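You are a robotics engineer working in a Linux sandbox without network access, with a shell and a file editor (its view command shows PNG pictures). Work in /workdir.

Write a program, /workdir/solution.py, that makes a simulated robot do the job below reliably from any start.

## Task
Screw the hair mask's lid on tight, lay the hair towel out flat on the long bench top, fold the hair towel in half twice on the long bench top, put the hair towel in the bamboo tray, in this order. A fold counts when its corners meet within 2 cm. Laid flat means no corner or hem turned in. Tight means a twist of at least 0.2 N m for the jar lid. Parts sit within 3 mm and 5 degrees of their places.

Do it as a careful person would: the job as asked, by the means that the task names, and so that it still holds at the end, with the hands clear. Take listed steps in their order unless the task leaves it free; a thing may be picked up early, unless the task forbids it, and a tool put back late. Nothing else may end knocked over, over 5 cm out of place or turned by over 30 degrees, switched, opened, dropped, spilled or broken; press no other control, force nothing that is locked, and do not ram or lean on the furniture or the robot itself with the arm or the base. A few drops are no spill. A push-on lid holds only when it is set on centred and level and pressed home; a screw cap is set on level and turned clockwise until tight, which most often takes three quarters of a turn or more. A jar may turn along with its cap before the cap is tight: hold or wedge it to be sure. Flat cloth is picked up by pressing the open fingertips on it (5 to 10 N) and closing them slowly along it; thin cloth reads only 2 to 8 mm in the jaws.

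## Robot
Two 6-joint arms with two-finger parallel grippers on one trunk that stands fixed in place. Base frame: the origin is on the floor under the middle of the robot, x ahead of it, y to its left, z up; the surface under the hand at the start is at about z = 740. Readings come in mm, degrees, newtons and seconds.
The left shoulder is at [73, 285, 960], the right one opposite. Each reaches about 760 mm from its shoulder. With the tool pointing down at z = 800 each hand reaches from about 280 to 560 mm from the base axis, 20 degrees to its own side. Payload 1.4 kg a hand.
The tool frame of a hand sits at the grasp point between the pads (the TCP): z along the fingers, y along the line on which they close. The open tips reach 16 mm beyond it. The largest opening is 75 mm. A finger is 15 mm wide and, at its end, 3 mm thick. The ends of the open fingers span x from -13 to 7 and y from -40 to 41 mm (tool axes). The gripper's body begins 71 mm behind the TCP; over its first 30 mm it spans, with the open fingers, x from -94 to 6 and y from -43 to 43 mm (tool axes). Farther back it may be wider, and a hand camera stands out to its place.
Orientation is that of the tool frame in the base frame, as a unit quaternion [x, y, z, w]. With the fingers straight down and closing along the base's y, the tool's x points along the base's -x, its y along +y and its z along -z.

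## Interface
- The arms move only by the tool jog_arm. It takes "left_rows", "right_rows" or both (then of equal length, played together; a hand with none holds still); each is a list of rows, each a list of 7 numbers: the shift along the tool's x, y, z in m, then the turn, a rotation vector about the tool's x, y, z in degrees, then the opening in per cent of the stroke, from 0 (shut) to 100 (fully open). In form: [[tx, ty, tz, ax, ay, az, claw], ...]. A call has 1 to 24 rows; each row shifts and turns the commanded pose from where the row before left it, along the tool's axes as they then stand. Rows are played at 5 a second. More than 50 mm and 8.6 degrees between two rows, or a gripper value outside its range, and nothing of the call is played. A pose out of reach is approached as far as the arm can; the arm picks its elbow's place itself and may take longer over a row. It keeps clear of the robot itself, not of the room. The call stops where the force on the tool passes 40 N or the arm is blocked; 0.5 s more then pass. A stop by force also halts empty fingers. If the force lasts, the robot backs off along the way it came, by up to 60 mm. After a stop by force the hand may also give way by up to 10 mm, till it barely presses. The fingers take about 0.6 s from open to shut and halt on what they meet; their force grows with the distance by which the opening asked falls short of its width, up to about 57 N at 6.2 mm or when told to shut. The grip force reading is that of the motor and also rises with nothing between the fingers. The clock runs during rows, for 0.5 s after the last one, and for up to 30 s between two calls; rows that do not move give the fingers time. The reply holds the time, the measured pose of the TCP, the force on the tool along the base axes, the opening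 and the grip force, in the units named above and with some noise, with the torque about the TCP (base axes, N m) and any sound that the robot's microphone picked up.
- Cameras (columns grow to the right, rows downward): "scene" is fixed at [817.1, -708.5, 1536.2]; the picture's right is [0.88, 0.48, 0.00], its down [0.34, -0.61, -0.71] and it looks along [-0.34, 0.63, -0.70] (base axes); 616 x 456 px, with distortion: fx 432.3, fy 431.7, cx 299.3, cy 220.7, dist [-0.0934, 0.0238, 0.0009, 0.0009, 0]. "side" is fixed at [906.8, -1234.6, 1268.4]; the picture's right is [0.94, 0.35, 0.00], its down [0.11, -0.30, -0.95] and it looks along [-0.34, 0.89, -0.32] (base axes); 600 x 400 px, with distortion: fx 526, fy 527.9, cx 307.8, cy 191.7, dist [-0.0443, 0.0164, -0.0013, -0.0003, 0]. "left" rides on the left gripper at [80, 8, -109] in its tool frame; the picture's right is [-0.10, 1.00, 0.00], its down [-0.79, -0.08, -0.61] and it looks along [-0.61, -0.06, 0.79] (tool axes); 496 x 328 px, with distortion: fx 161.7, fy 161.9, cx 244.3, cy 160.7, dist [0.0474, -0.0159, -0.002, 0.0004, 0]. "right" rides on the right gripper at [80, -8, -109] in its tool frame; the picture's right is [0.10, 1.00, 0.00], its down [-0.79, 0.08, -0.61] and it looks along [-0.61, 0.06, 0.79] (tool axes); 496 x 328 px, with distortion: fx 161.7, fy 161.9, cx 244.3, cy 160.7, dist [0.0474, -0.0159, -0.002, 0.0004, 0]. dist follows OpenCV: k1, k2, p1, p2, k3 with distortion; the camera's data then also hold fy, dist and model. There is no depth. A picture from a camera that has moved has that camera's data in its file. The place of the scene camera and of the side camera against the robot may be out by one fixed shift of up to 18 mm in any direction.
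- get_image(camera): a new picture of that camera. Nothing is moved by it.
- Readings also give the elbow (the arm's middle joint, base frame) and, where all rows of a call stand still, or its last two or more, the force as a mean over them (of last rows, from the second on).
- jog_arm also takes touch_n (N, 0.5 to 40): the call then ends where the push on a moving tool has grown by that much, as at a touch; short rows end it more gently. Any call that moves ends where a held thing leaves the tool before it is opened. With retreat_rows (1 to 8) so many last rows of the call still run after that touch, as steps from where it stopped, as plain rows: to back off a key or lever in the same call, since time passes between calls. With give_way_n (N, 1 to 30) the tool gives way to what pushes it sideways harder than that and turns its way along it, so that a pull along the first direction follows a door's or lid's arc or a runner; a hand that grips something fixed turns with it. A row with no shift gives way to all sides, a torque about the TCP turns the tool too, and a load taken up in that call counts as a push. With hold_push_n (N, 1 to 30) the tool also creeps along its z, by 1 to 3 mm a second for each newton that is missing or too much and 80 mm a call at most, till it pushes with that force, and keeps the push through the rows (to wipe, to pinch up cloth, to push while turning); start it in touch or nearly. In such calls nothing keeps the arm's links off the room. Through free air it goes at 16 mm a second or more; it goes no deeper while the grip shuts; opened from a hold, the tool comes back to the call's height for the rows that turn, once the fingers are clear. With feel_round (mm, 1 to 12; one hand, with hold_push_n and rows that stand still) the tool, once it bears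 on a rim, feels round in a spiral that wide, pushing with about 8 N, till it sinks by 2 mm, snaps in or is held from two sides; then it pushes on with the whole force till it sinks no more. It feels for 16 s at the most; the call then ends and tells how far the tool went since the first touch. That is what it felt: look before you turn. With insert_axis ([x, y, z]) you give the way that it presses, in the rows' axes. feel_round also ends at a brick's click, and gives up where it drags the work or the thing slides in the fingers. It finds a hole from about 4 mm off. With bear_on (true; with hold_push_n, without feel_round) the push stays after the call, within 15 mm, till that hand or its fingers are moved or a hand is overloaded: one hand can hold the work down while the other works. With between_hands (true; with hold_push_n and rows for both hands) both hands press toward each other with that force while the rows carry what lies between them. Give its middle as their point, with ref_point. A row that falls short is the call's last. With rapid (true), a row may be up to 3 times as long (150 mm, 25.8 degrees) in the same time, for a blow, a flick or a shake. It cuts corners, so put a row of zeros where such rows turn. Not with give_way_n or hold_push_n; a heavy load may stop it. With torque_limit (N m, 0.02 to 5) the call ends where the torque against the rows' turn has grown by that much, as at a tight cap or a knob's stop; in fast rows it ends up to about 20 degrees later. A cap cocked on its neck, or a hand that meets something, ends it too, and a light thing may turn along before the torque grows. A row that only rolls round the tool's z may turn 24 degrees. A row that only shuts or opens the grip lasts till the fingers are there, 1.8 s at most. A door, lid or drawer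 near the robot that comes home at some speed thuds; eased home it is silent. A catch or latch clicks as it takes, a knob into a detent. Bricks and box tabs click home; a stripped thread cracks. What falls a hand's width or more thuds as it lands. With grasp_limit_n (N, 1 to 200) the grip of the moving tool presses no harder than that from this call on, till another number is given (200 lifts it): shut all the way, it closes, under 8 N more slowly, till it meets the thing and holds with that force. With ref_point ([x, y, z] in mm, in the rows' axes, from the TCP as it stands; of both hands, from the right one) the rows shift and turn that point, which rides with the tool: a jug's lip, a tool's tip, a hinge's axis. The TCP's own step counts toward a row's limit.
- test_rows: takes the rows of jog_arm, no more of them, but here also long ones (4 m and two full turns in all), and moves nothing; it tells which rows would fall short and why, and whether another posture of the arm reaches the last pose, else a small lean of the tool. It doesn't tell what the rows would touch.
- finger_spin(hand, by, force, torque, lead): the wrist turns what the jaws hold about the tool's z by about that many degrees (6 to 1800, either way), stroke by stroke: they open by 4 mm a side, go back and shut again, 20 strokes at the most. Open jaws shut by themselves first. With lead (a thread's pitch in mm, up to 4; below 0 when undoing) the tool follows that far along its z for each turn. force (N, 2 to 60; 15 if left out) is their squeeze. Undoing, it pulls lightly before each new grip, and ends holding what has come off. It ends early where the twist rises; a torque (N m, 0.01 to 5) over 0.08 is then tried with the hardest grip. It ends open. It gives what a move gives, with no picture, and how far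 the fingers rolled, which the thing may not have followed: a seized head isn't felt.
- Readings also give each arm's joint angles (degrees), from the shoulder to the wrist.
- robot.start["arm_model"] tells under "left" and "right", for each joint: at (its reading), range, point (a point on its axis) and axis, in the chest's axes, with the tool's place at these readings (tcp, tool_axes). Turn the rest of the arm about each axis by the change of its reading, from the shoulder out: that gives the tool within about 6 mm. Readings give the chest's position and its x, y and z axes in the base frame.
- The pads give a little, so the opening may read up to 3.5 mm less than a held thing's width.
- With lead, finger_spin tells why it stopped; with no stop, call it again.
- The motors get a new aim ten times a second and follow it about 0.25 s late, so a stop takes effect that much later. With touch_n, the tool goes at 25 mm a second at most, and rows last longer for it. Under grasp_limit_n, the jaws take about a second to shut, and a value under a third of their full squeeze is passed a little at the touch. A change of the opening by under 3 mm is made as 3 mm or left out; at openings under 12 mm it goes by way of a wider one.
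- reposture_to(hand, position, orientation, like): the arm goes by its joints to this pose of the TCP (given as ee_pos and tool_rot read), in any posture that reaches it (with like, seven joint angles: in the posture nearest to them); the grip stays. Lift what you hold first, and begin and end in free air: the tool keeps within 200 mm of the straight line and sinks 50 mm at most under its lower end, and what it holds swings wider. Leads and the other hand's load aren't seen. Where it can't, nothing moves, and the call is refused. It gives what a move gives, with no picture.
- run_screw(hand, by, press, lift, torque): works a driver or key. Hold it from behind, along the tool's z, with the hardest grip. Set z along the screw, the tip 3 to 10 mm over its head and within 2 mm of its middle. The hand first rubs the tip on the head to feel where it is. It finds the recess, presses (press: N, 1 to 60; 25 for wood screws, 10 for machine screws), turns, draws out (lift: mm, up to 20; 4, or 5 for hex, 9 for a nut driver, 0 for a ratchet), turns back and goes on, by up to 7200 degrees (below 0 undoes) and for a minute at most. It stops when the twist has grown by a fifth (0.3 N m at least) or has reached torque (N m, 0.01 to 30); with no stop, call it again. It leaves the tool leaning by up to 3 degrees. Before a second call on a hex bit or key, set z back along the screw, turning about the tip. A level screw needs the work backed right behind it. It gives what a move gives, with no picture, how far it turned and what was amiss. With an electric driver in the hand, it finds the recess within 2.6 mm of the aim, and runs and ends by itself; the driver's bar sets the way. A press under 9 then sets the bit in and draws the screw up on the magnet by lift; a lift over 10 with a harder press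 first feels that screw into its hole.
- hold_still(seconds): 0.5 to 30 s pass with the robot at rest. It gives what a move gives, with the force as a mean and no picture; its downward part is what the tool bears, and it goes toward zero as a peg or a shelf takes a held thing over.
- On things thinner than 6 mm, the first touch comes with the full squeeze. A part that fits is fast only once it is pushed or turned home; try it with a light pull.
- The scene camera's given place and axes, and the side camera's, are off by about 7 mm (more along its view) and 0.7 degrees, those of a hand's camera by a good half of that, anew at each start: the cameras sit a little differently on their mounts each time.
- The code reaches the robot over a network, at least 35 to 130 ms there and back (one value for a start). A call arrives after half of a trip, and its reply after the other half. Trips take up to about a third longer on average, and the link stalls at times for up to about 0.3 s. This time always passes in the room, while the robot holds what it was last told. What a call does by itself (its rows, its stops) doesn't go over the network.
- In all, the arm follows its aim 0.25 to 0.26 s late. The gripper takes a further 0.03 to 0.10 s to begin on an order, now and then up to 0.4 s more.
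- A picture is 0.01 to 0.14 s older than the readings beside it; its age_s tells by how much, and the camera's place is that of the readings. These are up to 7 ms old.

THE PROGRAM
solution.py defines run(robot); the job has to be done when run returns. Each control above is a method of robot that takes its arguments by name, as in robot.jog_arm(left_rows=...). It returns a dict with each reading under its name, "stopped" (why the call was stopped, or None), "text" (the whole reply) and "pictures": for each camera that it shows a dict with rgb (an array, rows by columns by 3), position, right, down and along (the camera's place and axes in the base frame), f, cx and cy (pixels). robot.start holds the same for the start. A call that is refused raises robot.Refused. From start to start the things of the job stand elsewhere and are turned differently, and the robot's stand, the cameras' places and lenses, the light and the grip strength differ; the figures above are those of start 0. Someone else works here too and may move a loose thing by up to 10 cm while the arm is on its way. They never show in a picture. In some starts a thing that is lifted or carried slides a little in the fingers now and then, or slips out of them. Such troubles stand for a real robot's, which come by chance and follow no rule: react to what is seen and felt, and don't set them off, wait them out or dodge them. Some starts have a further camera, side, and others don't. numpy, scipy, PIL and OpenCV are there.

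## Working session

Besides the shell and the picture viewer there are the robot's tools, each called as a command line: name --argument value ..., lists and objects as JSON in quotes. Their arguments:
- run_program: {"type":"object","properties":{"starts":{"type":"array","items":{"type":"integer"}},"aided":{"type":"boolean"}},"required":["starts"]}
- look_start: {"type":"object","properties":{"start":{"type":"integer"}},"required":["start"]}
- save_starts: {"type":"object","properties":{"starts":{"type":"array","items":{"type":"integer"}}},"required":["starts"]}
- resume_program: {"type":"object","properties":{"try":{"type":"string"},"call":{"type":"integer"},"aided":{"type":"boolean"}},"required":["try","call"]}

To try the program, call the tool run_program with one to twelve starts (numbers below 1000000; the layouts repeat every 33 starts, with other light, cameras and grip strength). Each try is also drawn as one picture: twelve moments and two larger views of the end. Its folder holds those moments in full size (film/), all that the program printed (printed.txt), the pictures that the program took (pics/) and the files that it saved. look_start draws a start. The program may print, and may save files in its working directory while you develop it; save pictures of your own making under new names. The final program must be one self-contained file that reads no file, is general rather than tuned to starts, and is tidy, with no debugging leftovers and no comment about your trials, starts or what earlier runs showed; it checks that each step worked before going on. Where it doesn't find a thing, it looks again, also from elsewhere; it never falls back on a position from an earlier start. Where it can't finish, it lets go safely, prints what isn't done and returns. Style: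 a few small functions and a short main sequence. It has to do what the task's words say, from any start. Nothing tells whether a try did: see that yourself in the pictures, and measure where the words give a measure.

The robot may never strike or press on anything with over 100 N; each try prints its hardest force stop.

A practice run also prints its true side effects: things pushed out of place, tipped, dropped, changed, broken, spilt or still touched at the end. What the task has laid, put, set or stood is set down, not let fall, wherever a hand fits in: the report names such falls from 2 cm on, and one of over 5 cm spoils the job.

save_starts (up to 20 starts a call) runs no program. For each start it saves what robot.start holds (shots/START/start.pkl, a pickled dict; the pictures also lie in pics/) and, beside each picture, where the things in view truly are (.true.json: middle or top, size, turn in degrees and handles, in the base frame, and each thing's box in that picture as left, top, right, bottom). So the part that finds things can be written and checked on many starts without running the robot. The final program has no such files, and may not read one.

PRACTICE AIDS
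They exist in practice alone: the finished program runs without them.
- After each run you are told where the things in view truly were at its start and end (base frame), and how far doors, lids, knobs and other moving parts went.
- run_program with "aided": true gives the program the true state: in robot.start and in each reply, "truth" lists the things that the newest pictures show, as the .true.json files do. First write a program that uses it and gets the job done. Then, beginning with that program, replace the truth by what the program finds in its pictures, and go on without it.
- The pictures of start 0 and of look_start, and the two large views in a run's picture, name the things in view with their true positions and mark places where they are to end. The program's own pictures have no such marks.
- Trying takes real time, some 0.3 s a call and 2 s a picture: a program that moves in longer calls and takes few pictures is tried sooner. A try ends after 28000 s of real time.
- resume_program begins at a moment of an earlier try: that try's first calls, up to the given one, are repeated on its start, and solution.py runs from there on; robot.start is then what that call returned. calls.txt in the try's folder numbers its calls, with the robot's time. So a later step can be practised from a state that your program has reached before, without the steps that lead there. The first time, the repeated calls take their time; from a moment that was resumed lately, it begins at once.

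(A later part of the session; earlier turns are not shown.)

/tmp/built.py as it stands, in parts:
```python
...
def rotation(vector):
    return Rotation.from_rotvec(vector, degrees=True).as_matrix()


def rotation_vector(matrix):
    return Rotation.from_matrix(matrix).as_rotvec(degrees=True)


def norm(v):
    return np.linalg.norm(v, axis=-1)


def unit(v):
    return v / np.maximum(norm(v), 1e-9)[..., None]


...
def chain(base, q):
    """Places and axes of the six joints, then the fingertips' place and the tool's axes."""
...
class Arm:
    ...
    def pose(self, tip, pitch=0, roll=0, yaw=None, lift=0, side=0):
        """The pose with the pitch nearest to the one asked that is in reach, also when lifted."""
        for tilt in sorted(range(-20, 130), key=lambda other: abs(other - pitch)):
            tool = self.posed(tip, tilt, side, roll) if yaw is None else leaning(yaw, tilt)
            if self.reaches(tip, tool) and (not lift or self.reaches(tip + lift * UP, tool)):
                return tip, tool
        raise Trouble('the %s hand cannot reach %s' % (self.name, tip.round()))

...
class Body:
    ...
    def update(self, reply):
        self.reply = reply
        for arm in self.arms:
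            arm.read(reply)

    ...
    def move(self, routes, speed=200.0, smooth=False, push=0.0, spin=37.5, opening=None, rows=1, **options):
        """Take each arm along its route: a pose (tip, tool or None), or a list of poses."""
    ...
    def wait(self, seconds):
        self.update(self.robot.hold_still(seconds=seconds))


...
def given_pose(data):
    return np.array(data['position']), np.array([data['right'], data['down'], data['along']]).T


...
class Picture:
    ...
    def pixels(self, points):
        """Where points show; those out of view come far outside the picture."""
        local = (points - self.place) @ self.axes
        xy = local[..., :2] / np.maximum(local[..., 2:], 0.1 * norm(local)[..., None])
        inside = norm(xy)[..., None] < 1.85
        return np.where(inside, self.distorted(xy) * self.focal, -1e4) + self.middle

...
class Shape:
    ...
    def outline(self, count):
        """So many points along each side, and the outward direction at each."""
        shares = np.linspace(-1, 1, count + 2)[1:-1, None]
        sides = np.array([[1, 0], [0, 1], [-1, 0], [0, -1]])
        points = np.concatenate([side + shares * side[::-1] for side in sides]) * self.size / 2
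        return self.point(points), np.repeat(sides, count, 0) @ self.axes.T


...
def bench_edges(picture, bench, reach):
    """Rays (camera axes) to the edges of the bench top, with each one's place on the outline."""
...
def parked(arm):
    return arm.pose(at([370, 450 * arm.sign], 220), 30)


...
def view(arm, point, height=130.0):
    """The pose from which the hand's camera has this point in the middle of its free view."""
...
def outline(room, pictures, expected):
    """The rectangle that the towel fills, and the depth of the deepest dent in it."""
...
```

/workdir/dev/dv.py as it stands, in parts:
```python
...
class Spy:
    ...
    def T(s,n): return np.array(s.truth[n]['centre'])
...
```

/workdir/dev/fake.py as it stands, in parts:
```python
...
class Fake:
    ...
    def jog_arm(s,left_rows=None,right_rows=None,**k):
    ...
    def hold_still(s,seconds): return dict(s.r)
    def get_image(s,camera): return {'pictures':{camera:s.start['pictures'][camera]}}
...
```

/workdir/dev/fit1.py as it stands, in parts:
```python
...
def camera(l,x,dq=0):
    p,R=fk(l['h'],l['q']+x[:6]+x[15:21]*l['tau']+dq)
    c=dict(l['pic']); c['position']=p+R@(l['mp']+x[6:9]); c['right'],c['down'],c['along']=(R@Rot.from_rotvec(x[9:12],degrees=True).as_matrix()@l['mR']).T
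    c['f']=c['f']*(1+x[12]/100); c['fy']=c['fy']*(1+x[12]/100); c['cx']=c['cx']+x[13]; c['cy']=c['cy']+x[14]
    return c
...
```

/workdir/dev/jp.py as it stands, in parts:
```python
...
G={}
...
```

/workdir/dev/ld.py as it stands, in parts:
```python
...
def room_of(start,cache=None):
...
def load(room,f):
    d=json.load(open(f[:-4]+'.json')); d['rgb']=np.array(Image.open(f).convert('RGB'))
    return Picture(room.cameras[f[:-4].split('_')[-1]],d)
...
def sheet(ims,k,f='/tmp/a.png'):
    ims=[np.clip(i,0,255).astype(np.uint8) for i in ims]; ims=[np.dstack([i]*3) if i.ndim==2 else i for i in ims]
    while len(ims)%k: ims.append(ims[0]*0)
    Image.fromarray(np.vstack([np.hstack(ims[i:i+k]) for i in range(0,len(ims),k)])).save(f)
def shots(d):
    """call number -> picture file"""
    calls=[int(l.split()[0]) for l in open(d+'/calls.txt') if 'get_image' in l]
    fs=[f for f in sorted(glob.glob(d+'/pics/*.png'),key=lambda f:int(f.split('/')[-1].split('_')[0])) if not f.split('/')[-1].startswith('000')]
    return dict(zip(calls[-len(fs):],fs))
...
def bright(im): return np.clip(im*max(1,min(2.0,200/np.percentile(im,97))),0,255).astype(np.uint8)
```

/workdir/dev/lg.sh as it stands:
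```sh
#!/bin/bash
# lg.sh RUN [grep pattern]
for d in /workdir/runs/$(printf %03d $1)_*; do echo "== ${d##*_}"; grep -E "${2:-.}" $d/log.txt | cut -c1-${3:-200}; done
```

View /tmp/s.png

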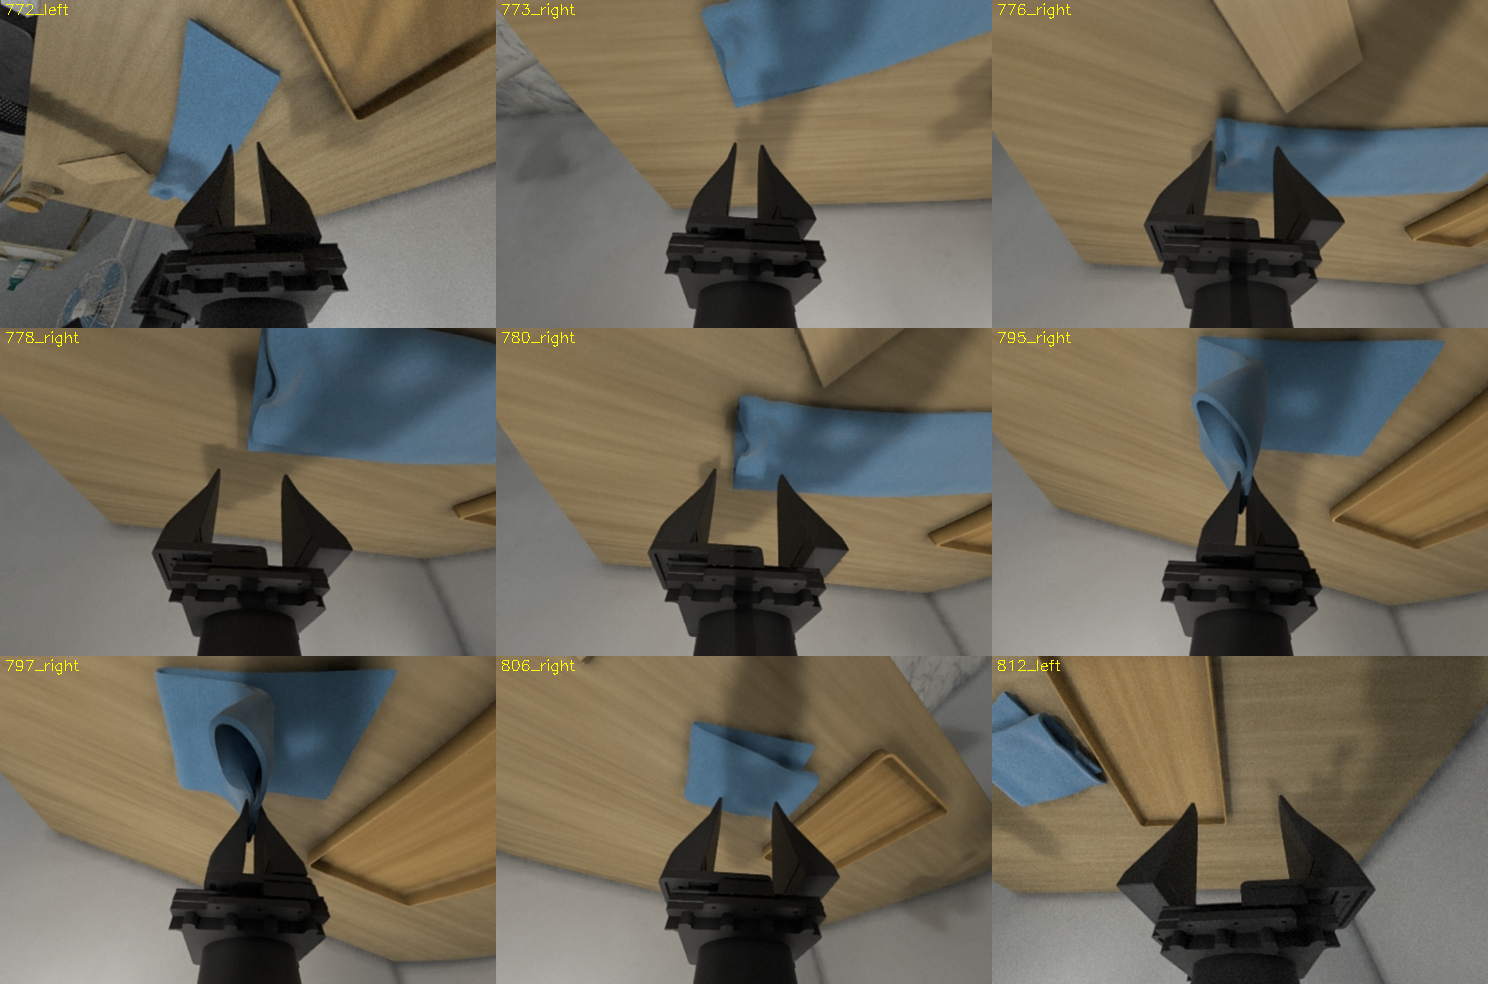

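```bash
cd /workdir/dev; export OMP_NUM_THREADS=1 OPENBLAS_NUM_THREADS=1; cat > tmp.py <<'EOF'
from ld import *
room=room_of(42); d='/workdir/runs/063_start42'; ims=[]
for n in (773,776,778,780,806,556):
    f=glob.glob(d+'/pics/%d_*.png'%n)[0]; p=load(room,f); j=json.load(open(f[:-4]+'.json')); print(n,p.q,p.tip,'age',j['age_s'])
    im=np.ascontiguousarray(bright(p.rgb))
    for sh,c in ((room.bench,(255,0,0)),(room.tray,(0,255,0)),(room.board,(0,0,255))):
        for x,y in p.pixels(sh.outline(40 if sh is room.bench else 8)[0]): cv2.circle(im,(int(x),int(y)),1,c,-1)
    ims.append(im)
sheet(ims,3)
EOF
python tmp.py
```

```text
773 [-6.3 62.3 28.2 83.9 -2.5  1. ] [ 546.1 -364.2  886.5] age 0.021
776 [-8.7 49.5 68.9 58.9 -1.  24.7] [ 495.4 -386.9  812.3] age 0.035
778 [-9.1 55.7 57.9 50.8  4.4 23.8] [ 577.4 -387.7  814.5] age 0.035
780 [-8.6 55.6 57.9 62.2  0.2 24.2] [ 525.1 -388.   811.4] age 0.024
806 [29.  43.  49.1 79.3 -3.5  1.2] [458.9 -92.8 947.9] age 0.018
556 [31.3 41.8 55.7 77.6 -4.2  0.9] [436.  -87.2 928.1] age 0.023
```

View /tmp/a.png

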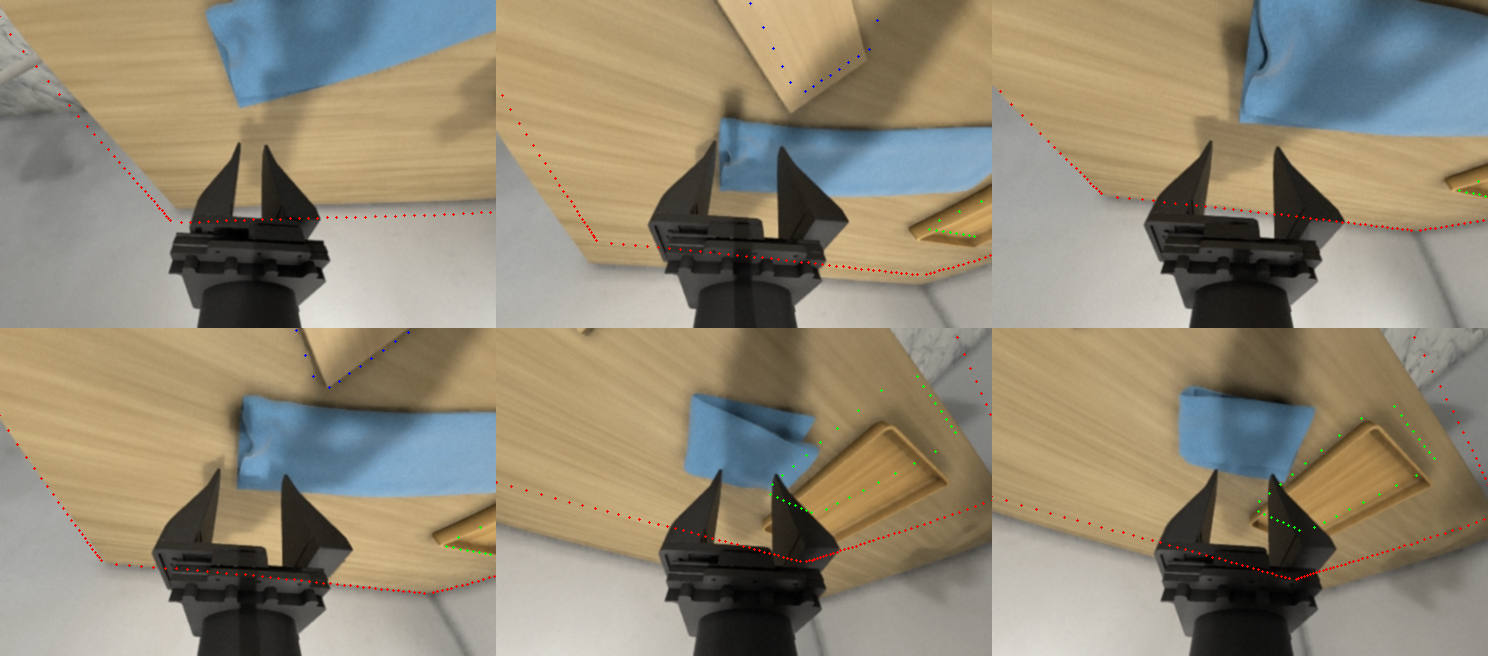

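```bash
cd /workdir/dev; export OMP_NUM_THREADS=1 OPENBLAS_NUM_THREADS=1; cat > t_pose.py <<'EOF'
"""for each hand picture of a run: the turn that makes the bench's edges fit"""
from ld import *
st=int(sys.argv[2]); room=room_of(st); d='/workdir/runs/%03d_start%d'%(int(sys.argv[1]),st); lo,hi=map(int,sys.argv[3:5]); lim=float(sys.argv[5])
def fit(p):
    A=p.axes.copy(); w=np.zeros(3); points,outward=room.bench.outline(70)
    for reach in (40,40,20,10,5):
        p.axes=A@rotation(w); idx,rays=bench_edges(p,room.bench,reach)
        if len(idx)<12: return None,len(idx)
        planes=unit(np.cross(points[idx]-p.place,np.cross(UP,outward[idx])))
        w=least_squares(lambda w:np.r_[((planes@A@rotation(w))*rays).sum(1)*160,w/3],w,loss='soft_l1').x
    return w,len(idx)
for c,f in shots(d).items():
    if not lo<=c<=hi or 'scene' in f or 'side' in f: continue
    p=load(room,f); j=json.load(open(f[:-4]+'.json')); place,axes=given_pose(j); a=p.camera.arm
    tip,tool=chain(a.base,p.q)[2:]; back=norm(rotation_vector((tool@p.camera.axes).T@axes))
    w,n=fit(p)
    if w is not None and norm(w)>lim: print(c,f.split('/')[-1][:-4],'q',p.q,'ik %.1f %.1f'%(norm(tip-p.read_tip),back),'turn',w,n,'age',j['age_s'])
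EOF
python t_pose.py 63 42 1 800 1.5 | cut -c1-150 | head -70
```

```text
179 208_right q [-7.1 62.6 31.6 70.8 -3.8  0.9] ik 0.0 0.0 turn [-2.3 -0.1  0.1] 84 age 0.026
245 282_left q [-38.8  62.6  41.3  46.2  -0.4  -2.7] ik 0.0 0.0 turn [ 4.4 -0.4 -1.1] 50 age 0.048
249 286_left q [-40.   65.3  39.6  43.8  -0.6  -2.5] ik 0.0 0.0 turn [ 1.2 -0.8  0.6] 66 age 0.024
270 308_right q [16.4 71.1 17.1 82.  -4.3  0.7] ik 0.0 0.0 turn [-5.6 -0.6 -0.8] 90 age 0.04
272 310_right q [17.  56.1 40.5 69.1 -4.3  1.2] ik 0.0 0.0 turn [-2.6 -0.4 -0.3] 89 age 0.03
389 434_left q [-28.1  66.   27.5  69.5  -1.1  -1. ] ik 0.0 0.0 turn [-3.3  0.1  0.7] 81 age 0.031
446 493_right q [ -4.   73.   30.6  68.9 -19.6 -61.2] ik 0.0 0.0 turn [ 1.1 -0.2  1.3] 53 age 0.035
454 501_left q [-38.1  72.5  39.9  66.6  -3.1 -32.2] ik 0.0 0.0 turn [-6.4  5.1  0.9] 57 age 0.043
464 511_right q [ -6.5  75.5  34.   63.5 -18.  -59. ] ik 0.0 0.0 turn [0.7 0.2 1.4] 40 age 0.027
507 556_right q [31.3 41.8 55.7 77.6 -4.2  0.9] ik 0.0 0.0 turn [ 4.8  0.3 -0.6] 101 age 0.023
545 595_right q [34.7 58.1 40.8 55.5 -3.2  1. ] ik 0.0 0.0 turn [ 1.5 -0.4 -0.1] 86 age 0.026
590 642_right q [-3.3 69.3 22.4 79.2 -2.7  0.5] ik 0.0 0.0 turn [-3.7 -0.3 -0.1] 82 age 0.048
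593 645_right q [-11.3  55.1  47.1  72.2  -3.    0.4] ik 0.0 0.0 turn [ 8.3 -0.5  3.9] 57 age 0.042
616 669_left q [-35.9  61.7  42.8  49.6  -1.3  -1. ] ik 0.0 0.0 turn [ 1.3  1.1 -0.1] 79 age 0.033
619 672_left q [-35.7  61.8  41.5  50.1  -1.3  -1.1] ik 0.0 0.0 turn [ 1.1  1.  -0.1] 80 age 0.025
688 742_right q [ -5.4  75.8  25.6  71.8 -16.2 -55.4] ik 0.0 0.0 turn [-0.5  1.3  1.6] 42 age 0.041
694 748_right q [ -7.7  75.2  34.6  66.6 -11.7 -53.5] ik 0.0 0.0 turn [ 0.6 -0.4  1.9] 41 age 0.031
704 759_right q [ -7.1  75.7  33.5  66.4 -13.2 -54.1] ik 0.0 0.0 turn [ 0.5 -0.6  2. ] 40 age 0.03
717 772_left q [-38.1  61.2  30.4  82.1  -1.   -0.9] ik 0.0 0.0 turn [-1.6  0.1  0.7] 79 age 0.026
718 773_right q [-6.3 62.3 28.2 83.9 -2.5  1. ] ik 0.0 0.0 turn [-4.6 -0.5 -0.1] 93 age 0.021
721 776_right q [-8.7 49.5 68.9 58.9 -1.  24.7] ik 0.0 0.0 turn [3.8 1.6 1.2] 101 age 0.035
750 806_right q [29.  43.  49.1 79.3 -3.5  1.2] ik 0.0 0.0 turn [11.1  0.2  0.8] 99 age 0.018
789 845_right q [36.5 61.4 33.7 66.  -3.9  1.3] ik 0.0 0.0 turn [ 1.7 -1.3  0.3] 88 age 0.033
```

```bash
cd /workdir/dev; export OMP_NUM_THREADS=1 OPENBLAS_NUM_THREADS=1; (for s in 40 44; do python t_pose.py 63 $s 1 800 1.8 | sed "s/^/$s: /"; done > /tmp/p1.txt) & (for s in 41 47; do python t_pose.py 63 $s 1 800 1.8 | sed "s/^/$s: /"; done > /tmp/p2.txt); wait; cat /tmp/p1.txt /tmp/p2.txt | cut -c1-130 | head -50; grep -E "SHORT" ../runs/063_start42/log.txt | head -5
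```

```text
40: 2 002_left q [  2.6   1.9 104.8  73.1   0.5  -0.1] ik 0.0 0.0 turn [-2.4 -1.7  3.4] 77 age 0.103
40: 183 216_left q [-43.3  62.1  36.6  64.9   0.1   1.8] ik 0.0 0.0 turn [3.  0.3 2.5] 49 age 0.104
40: 202 237_left q [-50.4  48.7  50.7  79.2   0.1   1.9] ik 0.0 0.0 turn [-2.6 -1.3 -2. ] 74 age 0.115
40: 211 246_left q [-36.3  67.1  30.7  63.2   0.7   1.7] ik 0.0 0.0 turn [ 0.9 -1.3  1.1] 54 age 0.13
40: 234 271_left q [-50.5  48.2  51.7  78.6   0.    1.8] ik 0.0 0.0 turn [-1.5 -1.1 -1.2] 74 age 0.115
40: 465 514_left q [-56.4  63.2  31.1  74.5   0.6   2.1] ik 0.0 0.0 turn [6.8 1.8 3.3] 53 age 0.126
40: 501 551_right q [ -0.6  73.9  36.4  59.8 -14.9 -57.9] ik 0.0 0.0 turn [-0.3 -3.1  1.6] 41 age 0.134
44: 177 208_left q [-39.1  67.1  28.2  67.5  -1.4   2.7] ik 0.0 0.0 turn [ 0.7 14.4 -8.4] 45 age 0.046
44: 288 327_right q [  5.   63.5  48.6  67.    0.7 109.6] ik 0.0 0.0 turn [-0.3  4.8 -5.9] 75 age 0.033
44: 295 334_right q [  5.4  69.3  46.9  63.4   0.8 108.7] ik 0.0 0.0 turn [ -0.6  16.7 -19.7] 34 age 0.036
41: 74 087_right q [27.6 42.9 74.5 61.6  0.8  0.7] ik 0.0 0.0 turn [ -3.4 -17.3  19.7] 50 age 0.03
41: 513 565_left q [-37.9  48.3  78.7  52.2   1.7 -35.2] ik 0.0 0.0 turn [-2.1  1.6 -7.6] 43 age 0.023
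41: 667 724_left q [-37.2  45.9  82.8  49.6   2.1 -33. ] ik 0.0 0.0 turn [-1.2  0.8 -4.4] 43 age 0.039
47: 210 243_left q [-33.7  58.1  43.9  60.    0.7  -2.4] ik 0.0 0.0 turn [ 0.4 -1.3  1.5] 62 age 0.025
47: 235 271_left q [-29.3  70.   22.4  72.6   1.1  -2.5] ik 0.0 0.0 turn [ 0.5 -1.9  1.9] 63 age 0.031
47: 265 303_right q [ 10.3  67.1  41.9  70.8  -1.3 103.1] ik 0.0 0.0 turn [ -0.1  12.2 -14.9] 56 age 0.042
47: 274 312_right q [ 10.9  73.   39.7  67.9  -1.3 102.3] ik 0.0 0.0 turn [ -2.3  41.9 -51.6] 19 age 0.017
47: 466 514_right q [ 11.2  64.8  46.1  68.6  -1.6 100.6] ik 0.0 0.0 turn [ 0.1  6.8 -8.8] 71 age 0.032
47: 570 622_left q [ 7.3 34.8 64.  77.6  0.9 -1.3] ik 0.0 0.0 turn [-1.8 -2.2  2.5] 78 age 0.045
   SHORT 269 right row 3: the arm can't take that pose from this posture
```

```bash
cd /workdir; cat > solution.py <<'EOF'
import sys; sys.path.insert(0,'/workdir/dev')
from tw import *
@guard
def run(S,room,b):
    G['b']=b; a=b.right; a.grip=50
    b.move({b.left:parked(b.left)})
    for p,h in (((456,-80),200),((600,-380),150),((620,-100),130)):
        b.move({a:a.pose(at([480,-50],75),10)})
        b.move({a:view(a,at(p,0),h)}); log('aim',a.aim); log('  q',a.q,a.tip,S.t,a.force)
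        for k in range(3):
            r=S.get_image(camera='right')
            if 'right_ee_pos' in r: b.update(r)
            log('  pic',a.q,a.tip,S.t)
        for k in range(4):
            b.wait(0.5); log('  wait',a.q,a.tip,S.t,a.force)
        S.get_image(camera='right')
EOF
```

```text
(no output)
```

run_program --starts '[42]' --aided true

```text
start 42: the program ran to its end; ended at 28 s after 31 calls; force stops 0; side effects: none; picture: runs/074_start42/film.png
truly, at the start (base frame, mm): hair mask jar middle [354.0, -219.0, 768.0], turned 123.0 degrees; jar lid middle [288.0, -556.0, 747.0], turned 77.0 degrees; hair towel middle [643.0, -457.0, 760.0], its own corners [[649.0, -341.0, 743.0], [745.0, -419.0, 743.0], [739.0, -438.0, 759.0], [559.0, -532.0, 743.0]], 29% lying open; long bench top top [635.0, 35.0, 740.0], turned -90.0 degrees; towel basket top [458.0, 187.0, 745.0], turned -89.0 degrees; jar board middle [373.0, -387.0, 744.0], turned -123.0 degrees; bamboo tray middle [458.0, 187.0, 755.0], turned -89.0 degrees
truly, at the end (base frame, mm): hair mask jar middle [354.0, -219.0, 768.0], turned 123.0 degrees; jar lid middle [288.0, -556.0, 747.0], turned 77.0 degrees; hair towel middle [643.0, -457.0, 760.0], its own corners [[649.0, -341.0, 743.0], [745.0, -419.0, 743.0], [739.0, -438.0, 759.0], [559.0, -532.0, 743.0]], 29% lying open; long bench top top [635.0, 35.0, 740.0], turned -90.0 degrees; towel basket top [458.0, 187.0, 745.0], turned -89.0 degrees; bamboo tray middle [458.0, 187.0, 755.0], turned -89.0 degrees; jar board middle [373.0, -387.0, 744.0], turned -123.0 degrees
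```

```bash
cd /workdir; bash dev/lg.sh 73 . 140; cd dev; OMP_NUM_THREADS=1 python t_pose.py 73 42 1 800 0 | cut -c1-130
```

```text
== *grep: /workdir/runs/073_*/log.txt: No such file or directory
Traceback (most recent call last):
  File "/workdir/dev/t_pose.py", line 12, in <module>
    for c,f in shots(d).items():
               ~~~~~^^^
  File "/workdir/dev/ld.py", line 29, in shots
    calls=[int(l.split()[0]) for l in open(d+'/calls.txt') if 'get_image' in l]
                                      ~~~~^^^^^^^^^^^^^^^^
FileNotFoundError: [Errno 2] No such file or directory: '/workdir/runs/073_start42/calls.txt'
```

```bash
cd /workdir; ls runs | tail -3; bash dev/lg.sh 74 . 140; cd dev; OMP_NUM_THREADS=1 python t_pose.py 74 42 1 800 0 | cut -c1-130
```

```text
071_start13
072_start13
074_start42
== start42
aim [29.1 38.9 57.1 75.  -0.  -0. ]
  q [29.2 39.6 56.6 75.   0.   0.1] [441.6 -86.9 936.8] 7.0 [-2.  -0.2 -3.3]
  pic [29.2 39.6 56.6 75.   0.   0.1] [441.6 -86.9 936.8] 7.0
  pic [29.2 39.6 56.6 75.   0.   0.1] [441.6 -86.9 936.8] 7.0
  pic [29.2 39.6 56.6 75.   0.   0.1] [441.6 -86.9 936.8] 7.0
  wait [29.1 39.5 56.8 74.8 -0.   0. ] [441.8 -87.2 936.8] 8.2 [ 0.  -0.4 -2. ]
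  wait [29.1 39.5 56.8 74.8 -0.   0. ] [441.8 -87.2 936.9] 9.2 [-0.2  0.  -1.4]
  wait [29.1 39.5 56.7 74.9 -0.   0. ] [441.9 -87.2 937. ] 10.3 [ 0.4  0.6 -1.7]
  wait [29.1 39.5 56.7 74.9 -0.   0. ] [441.9 -87.2 937.1] 11.3 [-0.6  0.4 -1.1]
aim [-8.4 53.5 43.6 64.9 -0.  -0. ]
  q [-8.3 52.7 44.8 64.4 -0.4 -0.6] [ 575.8 -376.4  890.7] 15.1 [-13.5   2.   -2.5]
  pic [-8.3 52.7 44.8 64.4 -0.4 -0.6] [ 575.8 -376.4  890.7] 15.1
  pic [-8.3 52.7 44.8 64.4 -0.4 -0.6] [ 575.8 -376.4  890.7] 15.1
  pic [-8.3 52.7 44.8 64.4 -0.4 -0.6] [ 575.8 -376.4  890.7] 15.1
  wait [-8.4 52.8 44.6 64.5 -0.4 -0.6] [ 575.8 -377.   891. ] 16.3 [-7.8  1.1 -1.3]
  wait [-8.4 52.8 44.5 64.5 -0.4 -0.6] [ 575.9 -377.   891.1] 17.3 [-6.6  0.3 -0.7]
  wait [-8.4 52.8 44.5 64.5 -0.4 -0.6] [ 575.9 -377.   891.1] 18.4 [-7.3  1.4 -1.4]
  wait [-8.4 52.8 44.5 64.5 -0.4 -0.6] [ 575.9 -377.   891.1] 19.4 [-6.   1.1 -0.9]
aim [19.7 61.3 34.6 60.  -0.   0. ]
  q [19.6 61.4 34.9 60.8 -0.3 -0.5] [ 591.5 -111.4  867.2] 23.2 [-9.7 -3.4 -1.1]
  pic [19.6 61.4 34.9 60.8 -0.3 -0.5] [ 591.5 -111.4  867.2] 23.2
  pic [19.6 61.4 34.9 60.8 -0.3 -0.5] [ 591.5 -111.4  867.2] 23.2
  pic [19.6 61.4 34.9 60.8 -0.3 -0.5] [ 591.5 -111.4  867.2] 23.2
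  wait [19.6 61.1 34.6 60.4 -0.3 -0.6] [ 594.9 -110.5  872.5] 24.4 [4.9 2.2 2. ]
  wait [19.5 61.  34.6 60.4 -0.3 -0.6] [ 594.9 -110.6  872.4] 25.5 [4.5 2.  2.8]
  wait [19.6 61.  34.8 60.3 -0.3 -0.6] [ 594.8 -110.6  872.3] 26.5 [4.4 2.1 2.3]
  wait [19.6 61.  34.8 60.2 -0.3 -0.6] [ 594.8 -110.6  872.2] 27.6 [4.1 2.6 2.2]
4 005_right q [30.9 41.2 54.7 77.5 -4.   1.1] ik 0.0 0.0 turn [ 0.9  0.2 -0.7] 99 age 0.021
5 006_right q [30.9 41.2 54.7 77.5 -4.   1.1] ik 0.0 0.0 turn [ 0.9  0.2 -0.7] 99 age 0.048
6 007_right q [30.9 41.2 54.7 77.5 -4.   1.1] ik 0.0 0.0 turn [ 0.9  0.2 -0.7] 98 age 0.041
11 013_right q [30.9 41.1 54.7 77.5 -4.   1.1] ik 0.0 0.0 turn [ 0.9  0.2 -0.7] 99 age 0.049
14 016_right q [-6.6 54.4 42.6 67.1 -4.4  0.4] ik 0.0 0.0 turn [0.  0.2 0.3] 86 age 0.029
15 017_right q [-6.6 54.4 42.6 67.1 -4.4  0.4] ik 0.0 0.0 turn [0.1 0.2 0.4] 86 age 0.022
16 018_right q [-6.6 54.4 42.7 67.1 -4.5  0.4] ik 0.0 0.0 turn [0.1 0.2 0.3] 87 age 0.029
21 024_right q [-6.6 54.4 42.5 67.1 -4.5  0.4] ik 0.0 0.0 turn [0.1 0.3 0.3] 86 age 0.023
24 028_right q [21.4 62.5 33.5 62.9 -4.3  0.5] ik 0.0 0.0 turn [-0.7  0.1 -0.4] 84 age 0.037
25 029_right q [21.3 62.7 32.9 63.  -4.3  0.5] ik 0.0 0.0 turn [-0.3  0.2 -0.4] 85 age 0.02
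26 030_right q [21.3 62.6 32.8 62.9 -4.3  0.5] ik 0.0 0.0 turn [ 0.1  0.2 -0.3] 83 age 0.037
31 035_right q [21.3 62.6 32.7 62.9 -4.3  0.5] ik 0.0 0.0 turn [ 1.1  0.2 -0.2] 83 age 0.031
```

```bash
cd /workdir; cat > solution.py <<'EOF'
import sys; sys.path.insert(0,'/workdir/dev')
from tw import *
def run(robot):
    S=Spy(robot); r=S.start
    def show(tag,r): log(tag,r.get('time_s'),*[(np.array(r[n+'_joint angles']),np.array(r[n+'_ee_pos'])) for n in('left','right')])
    show('start',r)
    for k in range(6):
        show('wait',S.hold_still(seconds=0.5+0.03*k))
        S.get_image(camera='left'); S.get_image(camera='right')
    for k in range(3): show('jog',S.jog_arm(left_rows=[[0,0,0,0,0,0,r['left_finger_gap']/0.75]]))
EOF
sed -n 240,246p runs/063_start42/calls.txt
```

```text
240 353.1 s jog_arm
241 354.1 s jog_arm
242 356.8 s jog_arm
243 357.8 s jog_arm
244 358.9 s jog_arm
245 359.0 s get_image
246 360.1 s jog_arm
```

resume_program --try "runs/063_start42" --call 244 --aided true

```text
start 42: the program ran to its end; ended at 369 s after 21 calls; force stops 0; side effects: hair towel is still touched; picture: runs/075_start42/film.png
truly, at the start (base frame, mm): hair mask jar middle [354.0, -219.0, 768.0], turned 123.0 degrees; jar lid middle [288.0, -556.0, 747.0], turned 77.0 degrees; hair towel middle [643.0, -457.0, 760.0], its own corners [[649.0, -341.0, 743.0], [745.0, -419.0, 743.0], [739.0, -438.0, 759.0], [559.0, -532.0, 743.0]], 29% lying open; long bench top top [635.0, 35.0, 740.0], turned -90.0 degrees; towel basket top [458.0, 187.0, 745.0], turned -89.0 degrees; jar board middle [373.0, -387.0, 744.0], turned -123.0 degrees; bamboo tray middle [458.0, 187.0, 755.0], turned -89.0 degrees
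truly, at the end (base frame, mm): hair mask jar middle [268.0, -598.0, 768.0], turned 159.0 degrees; jar lid middle [268.0, -598.0, 792.0], turned -17.0 degrees; hair towel middle [511.0, -352.0, 755.0], its own corners [[326.0, -403.0, 752.0], [521.0, -555.0, 811.0], [402.0, -296.0, 751.0], [590.0, -114.0, 743.0]], 62% lying open; long bench top top [635.0, 35.0, 740.0], turned -90.0 degrees; jar board middle [372.0, -387.0, 744.0], turned -123.0 degrees; bamboo tray middle [458.0, 187.0, 755.0], turned -89.0 degrees
```

```bash
cd /workdir; bash dev/lg.sh 75 . 240; cd dev; OMP_NUM_THREADS=1 python t_pose.py 75 42 245 800 0 | cut -c1-130
```

```text
== start42
start 358.9 (array([38.7, 63.2,  0. , 40.5, 46.5, 89.6, -2.7]), array([520.9, -67.7, 849.1])) (array([-27.9,  53.8,   0. ,  63.2,  50.6,  93.4,  -1.5]), array([ 485.5, -537.7,  814.5]))
wait 360.0 (array([38.7, 62.7,  0. , 40.9, 47. , 89.6, -2.7]), array([518.6, -66. , 851.1])) (array([-27.9,  53.8,   0. ,  63.2,  50.6,  93.4,  -1.5]), array([ 485.5, -537.7,  814.5]))
wait 361.1 (array([38.7, 62.7,  0. , 40.9, 47. , 89.6, -2.7]), array([518.6, -66.1, 851.2])) (array([-27.9,  53.8,   0. ,  63.1,  50.6,  93.4,  -1.5]), array([ 485.5, -537.8,  814.5]))
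wait 362.4 (array([38.7, 62.7,  0. , 40.9, 47. , 89.6, -2.7]), array([518.6, -66.2, 851.3])) (array([-27.9,  53.8,   0. ,  63.1,  50.6,  93.4,  -1.5]), array([ 485.6, -537.8,  814.5]))
wait 363.6 (array([38.7, 62.7,  0. , 40.8, 47. , 89.6, -2.7]), array([518.6, -66.3, 851.4])) (array([-27.9,  53.8,   0. ,  63.1,  50.6,  93.4,  -1.5]), array([ 485.6, -537.8,  814.5]))
wait 364.9 (array([38.7, 62.7,  0. , 40.8, 47. , 89.6, -2.7]), array([518.6, -66.4, 851.5])) (array([-27.9,  53.8,   0. ,  63.1,  50.6,  93.4,  -1.5]), array([ 485.6, -537.9,  814.5]))
wait 366.3 (array([38.7, 62.7,  0. , 40.8, 47. , 89.6, -2.7]), array([518.6, -66.5, 851.6])) (array([-27.9,  53.9,   0. ,  63.1,  50.6,  93.4,  -1.5]), array([ 485.6, -537.9,  814.5]))
jog 367.1 (array([38.7, 62.7,  0. , 40.8, 47. , 89.6, -2.7]), array([518.5, -66.5, 851.8])) (array([-27.9,  53.9,   0. ,  63.1,  50.6,  93.4,  -1.5]), array([ 485.6, -537.9,  814.5]))
jog 367.9 (array([38.7, 62.7,  0. , 40.8, 47. , 89.6, -2.7]), array([518.6, -66.5, 851.9])) (array([-27.9,  53.9,   0. ,  63.1,  50.6,  93.4,  -1.5]), array([ 485.6, -538. ,  814.4]))
jog 368.6 (array([38.7, 62.7,  0. , 40.8, 47. , 89.6, -2.7]), array([518.6, -66.6, 851.9])) (array([-27.9,  53.9,   0. ,  63.1,  50.6,  93.4,  -1.5]), array([ 485.6, -538. ,  814.4]))
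246 284_left q [-38.8  62.4  41.3  46.9  -0.4  -2.7] ik 0.0 0.0 turn [ 1.  -0.1  0.4] 67 age 0.024
247 285_right q [-27.9  53.8  63.2  50.7  -3.4   1.5] ik 0.0 0.0 turn [0.1 0.7 1.2] 53 age 0.032
249 287_left q [-38.8  62.4  41.3  46.9  -0.4  -2.7] ik 0.0 0.0 turn [ 1.  -0.3  0.5] 68 age 0.021
250 288_right q [-27.9  53.8  63.2  50.7  -3.4   1.5] ik 0.0 0.0 turn [0.1 0.6 1.2] 53 age 0.029
252 290_left q [-38.8  62.4  41.3  46.9  -0.4  -2.7] ik 0.0 0.0 turn [ 1.  -0.1  0.4] 64 age 0.027
253 291_right q [-27.9  53.8  63.2  50.7  -3.4   1.5] ik 0.0 0.0 turn [0.1 0.7 1.2] 53 age 0.025
255 293_left q [-38.8  62.4  41.2  46.9  -0.4  -2.7] ik 0.0 0.0 turn [1.  0.1 0.3] 68 age 0.024
256 294_right q [-27.9  53.8  63.2  50.7  -3.4   1.5] ik 0.0 0.0 turn [0.1 0.6 1.3] 54 age 0.022
258 296_left q [-38.8  62.4  41.1  47.   -0.4  -2.7] ik 0.0 0.0 turn [ 1.  -0.1  0.4] 66 age 0.044
259 297_right q [-27.9  53.8  63.2  50.7  -3.4   1.5] ik 0.0 0.0 turn [0.1 0.6 1.2] 54 age 0.029
261 299_left q [-38.8  62.4  41.2  46.9  -0.4  -2.7] ik 0.0 0.0 turn [1.  0.1 0.3] 66 age 0.028
262 300_right q [-27.9  53.8  63.1  50.7  -3.4   1.5] ik 0.0 0.0 turn [0.1 0.6 1.2] 53 age 0.036
```

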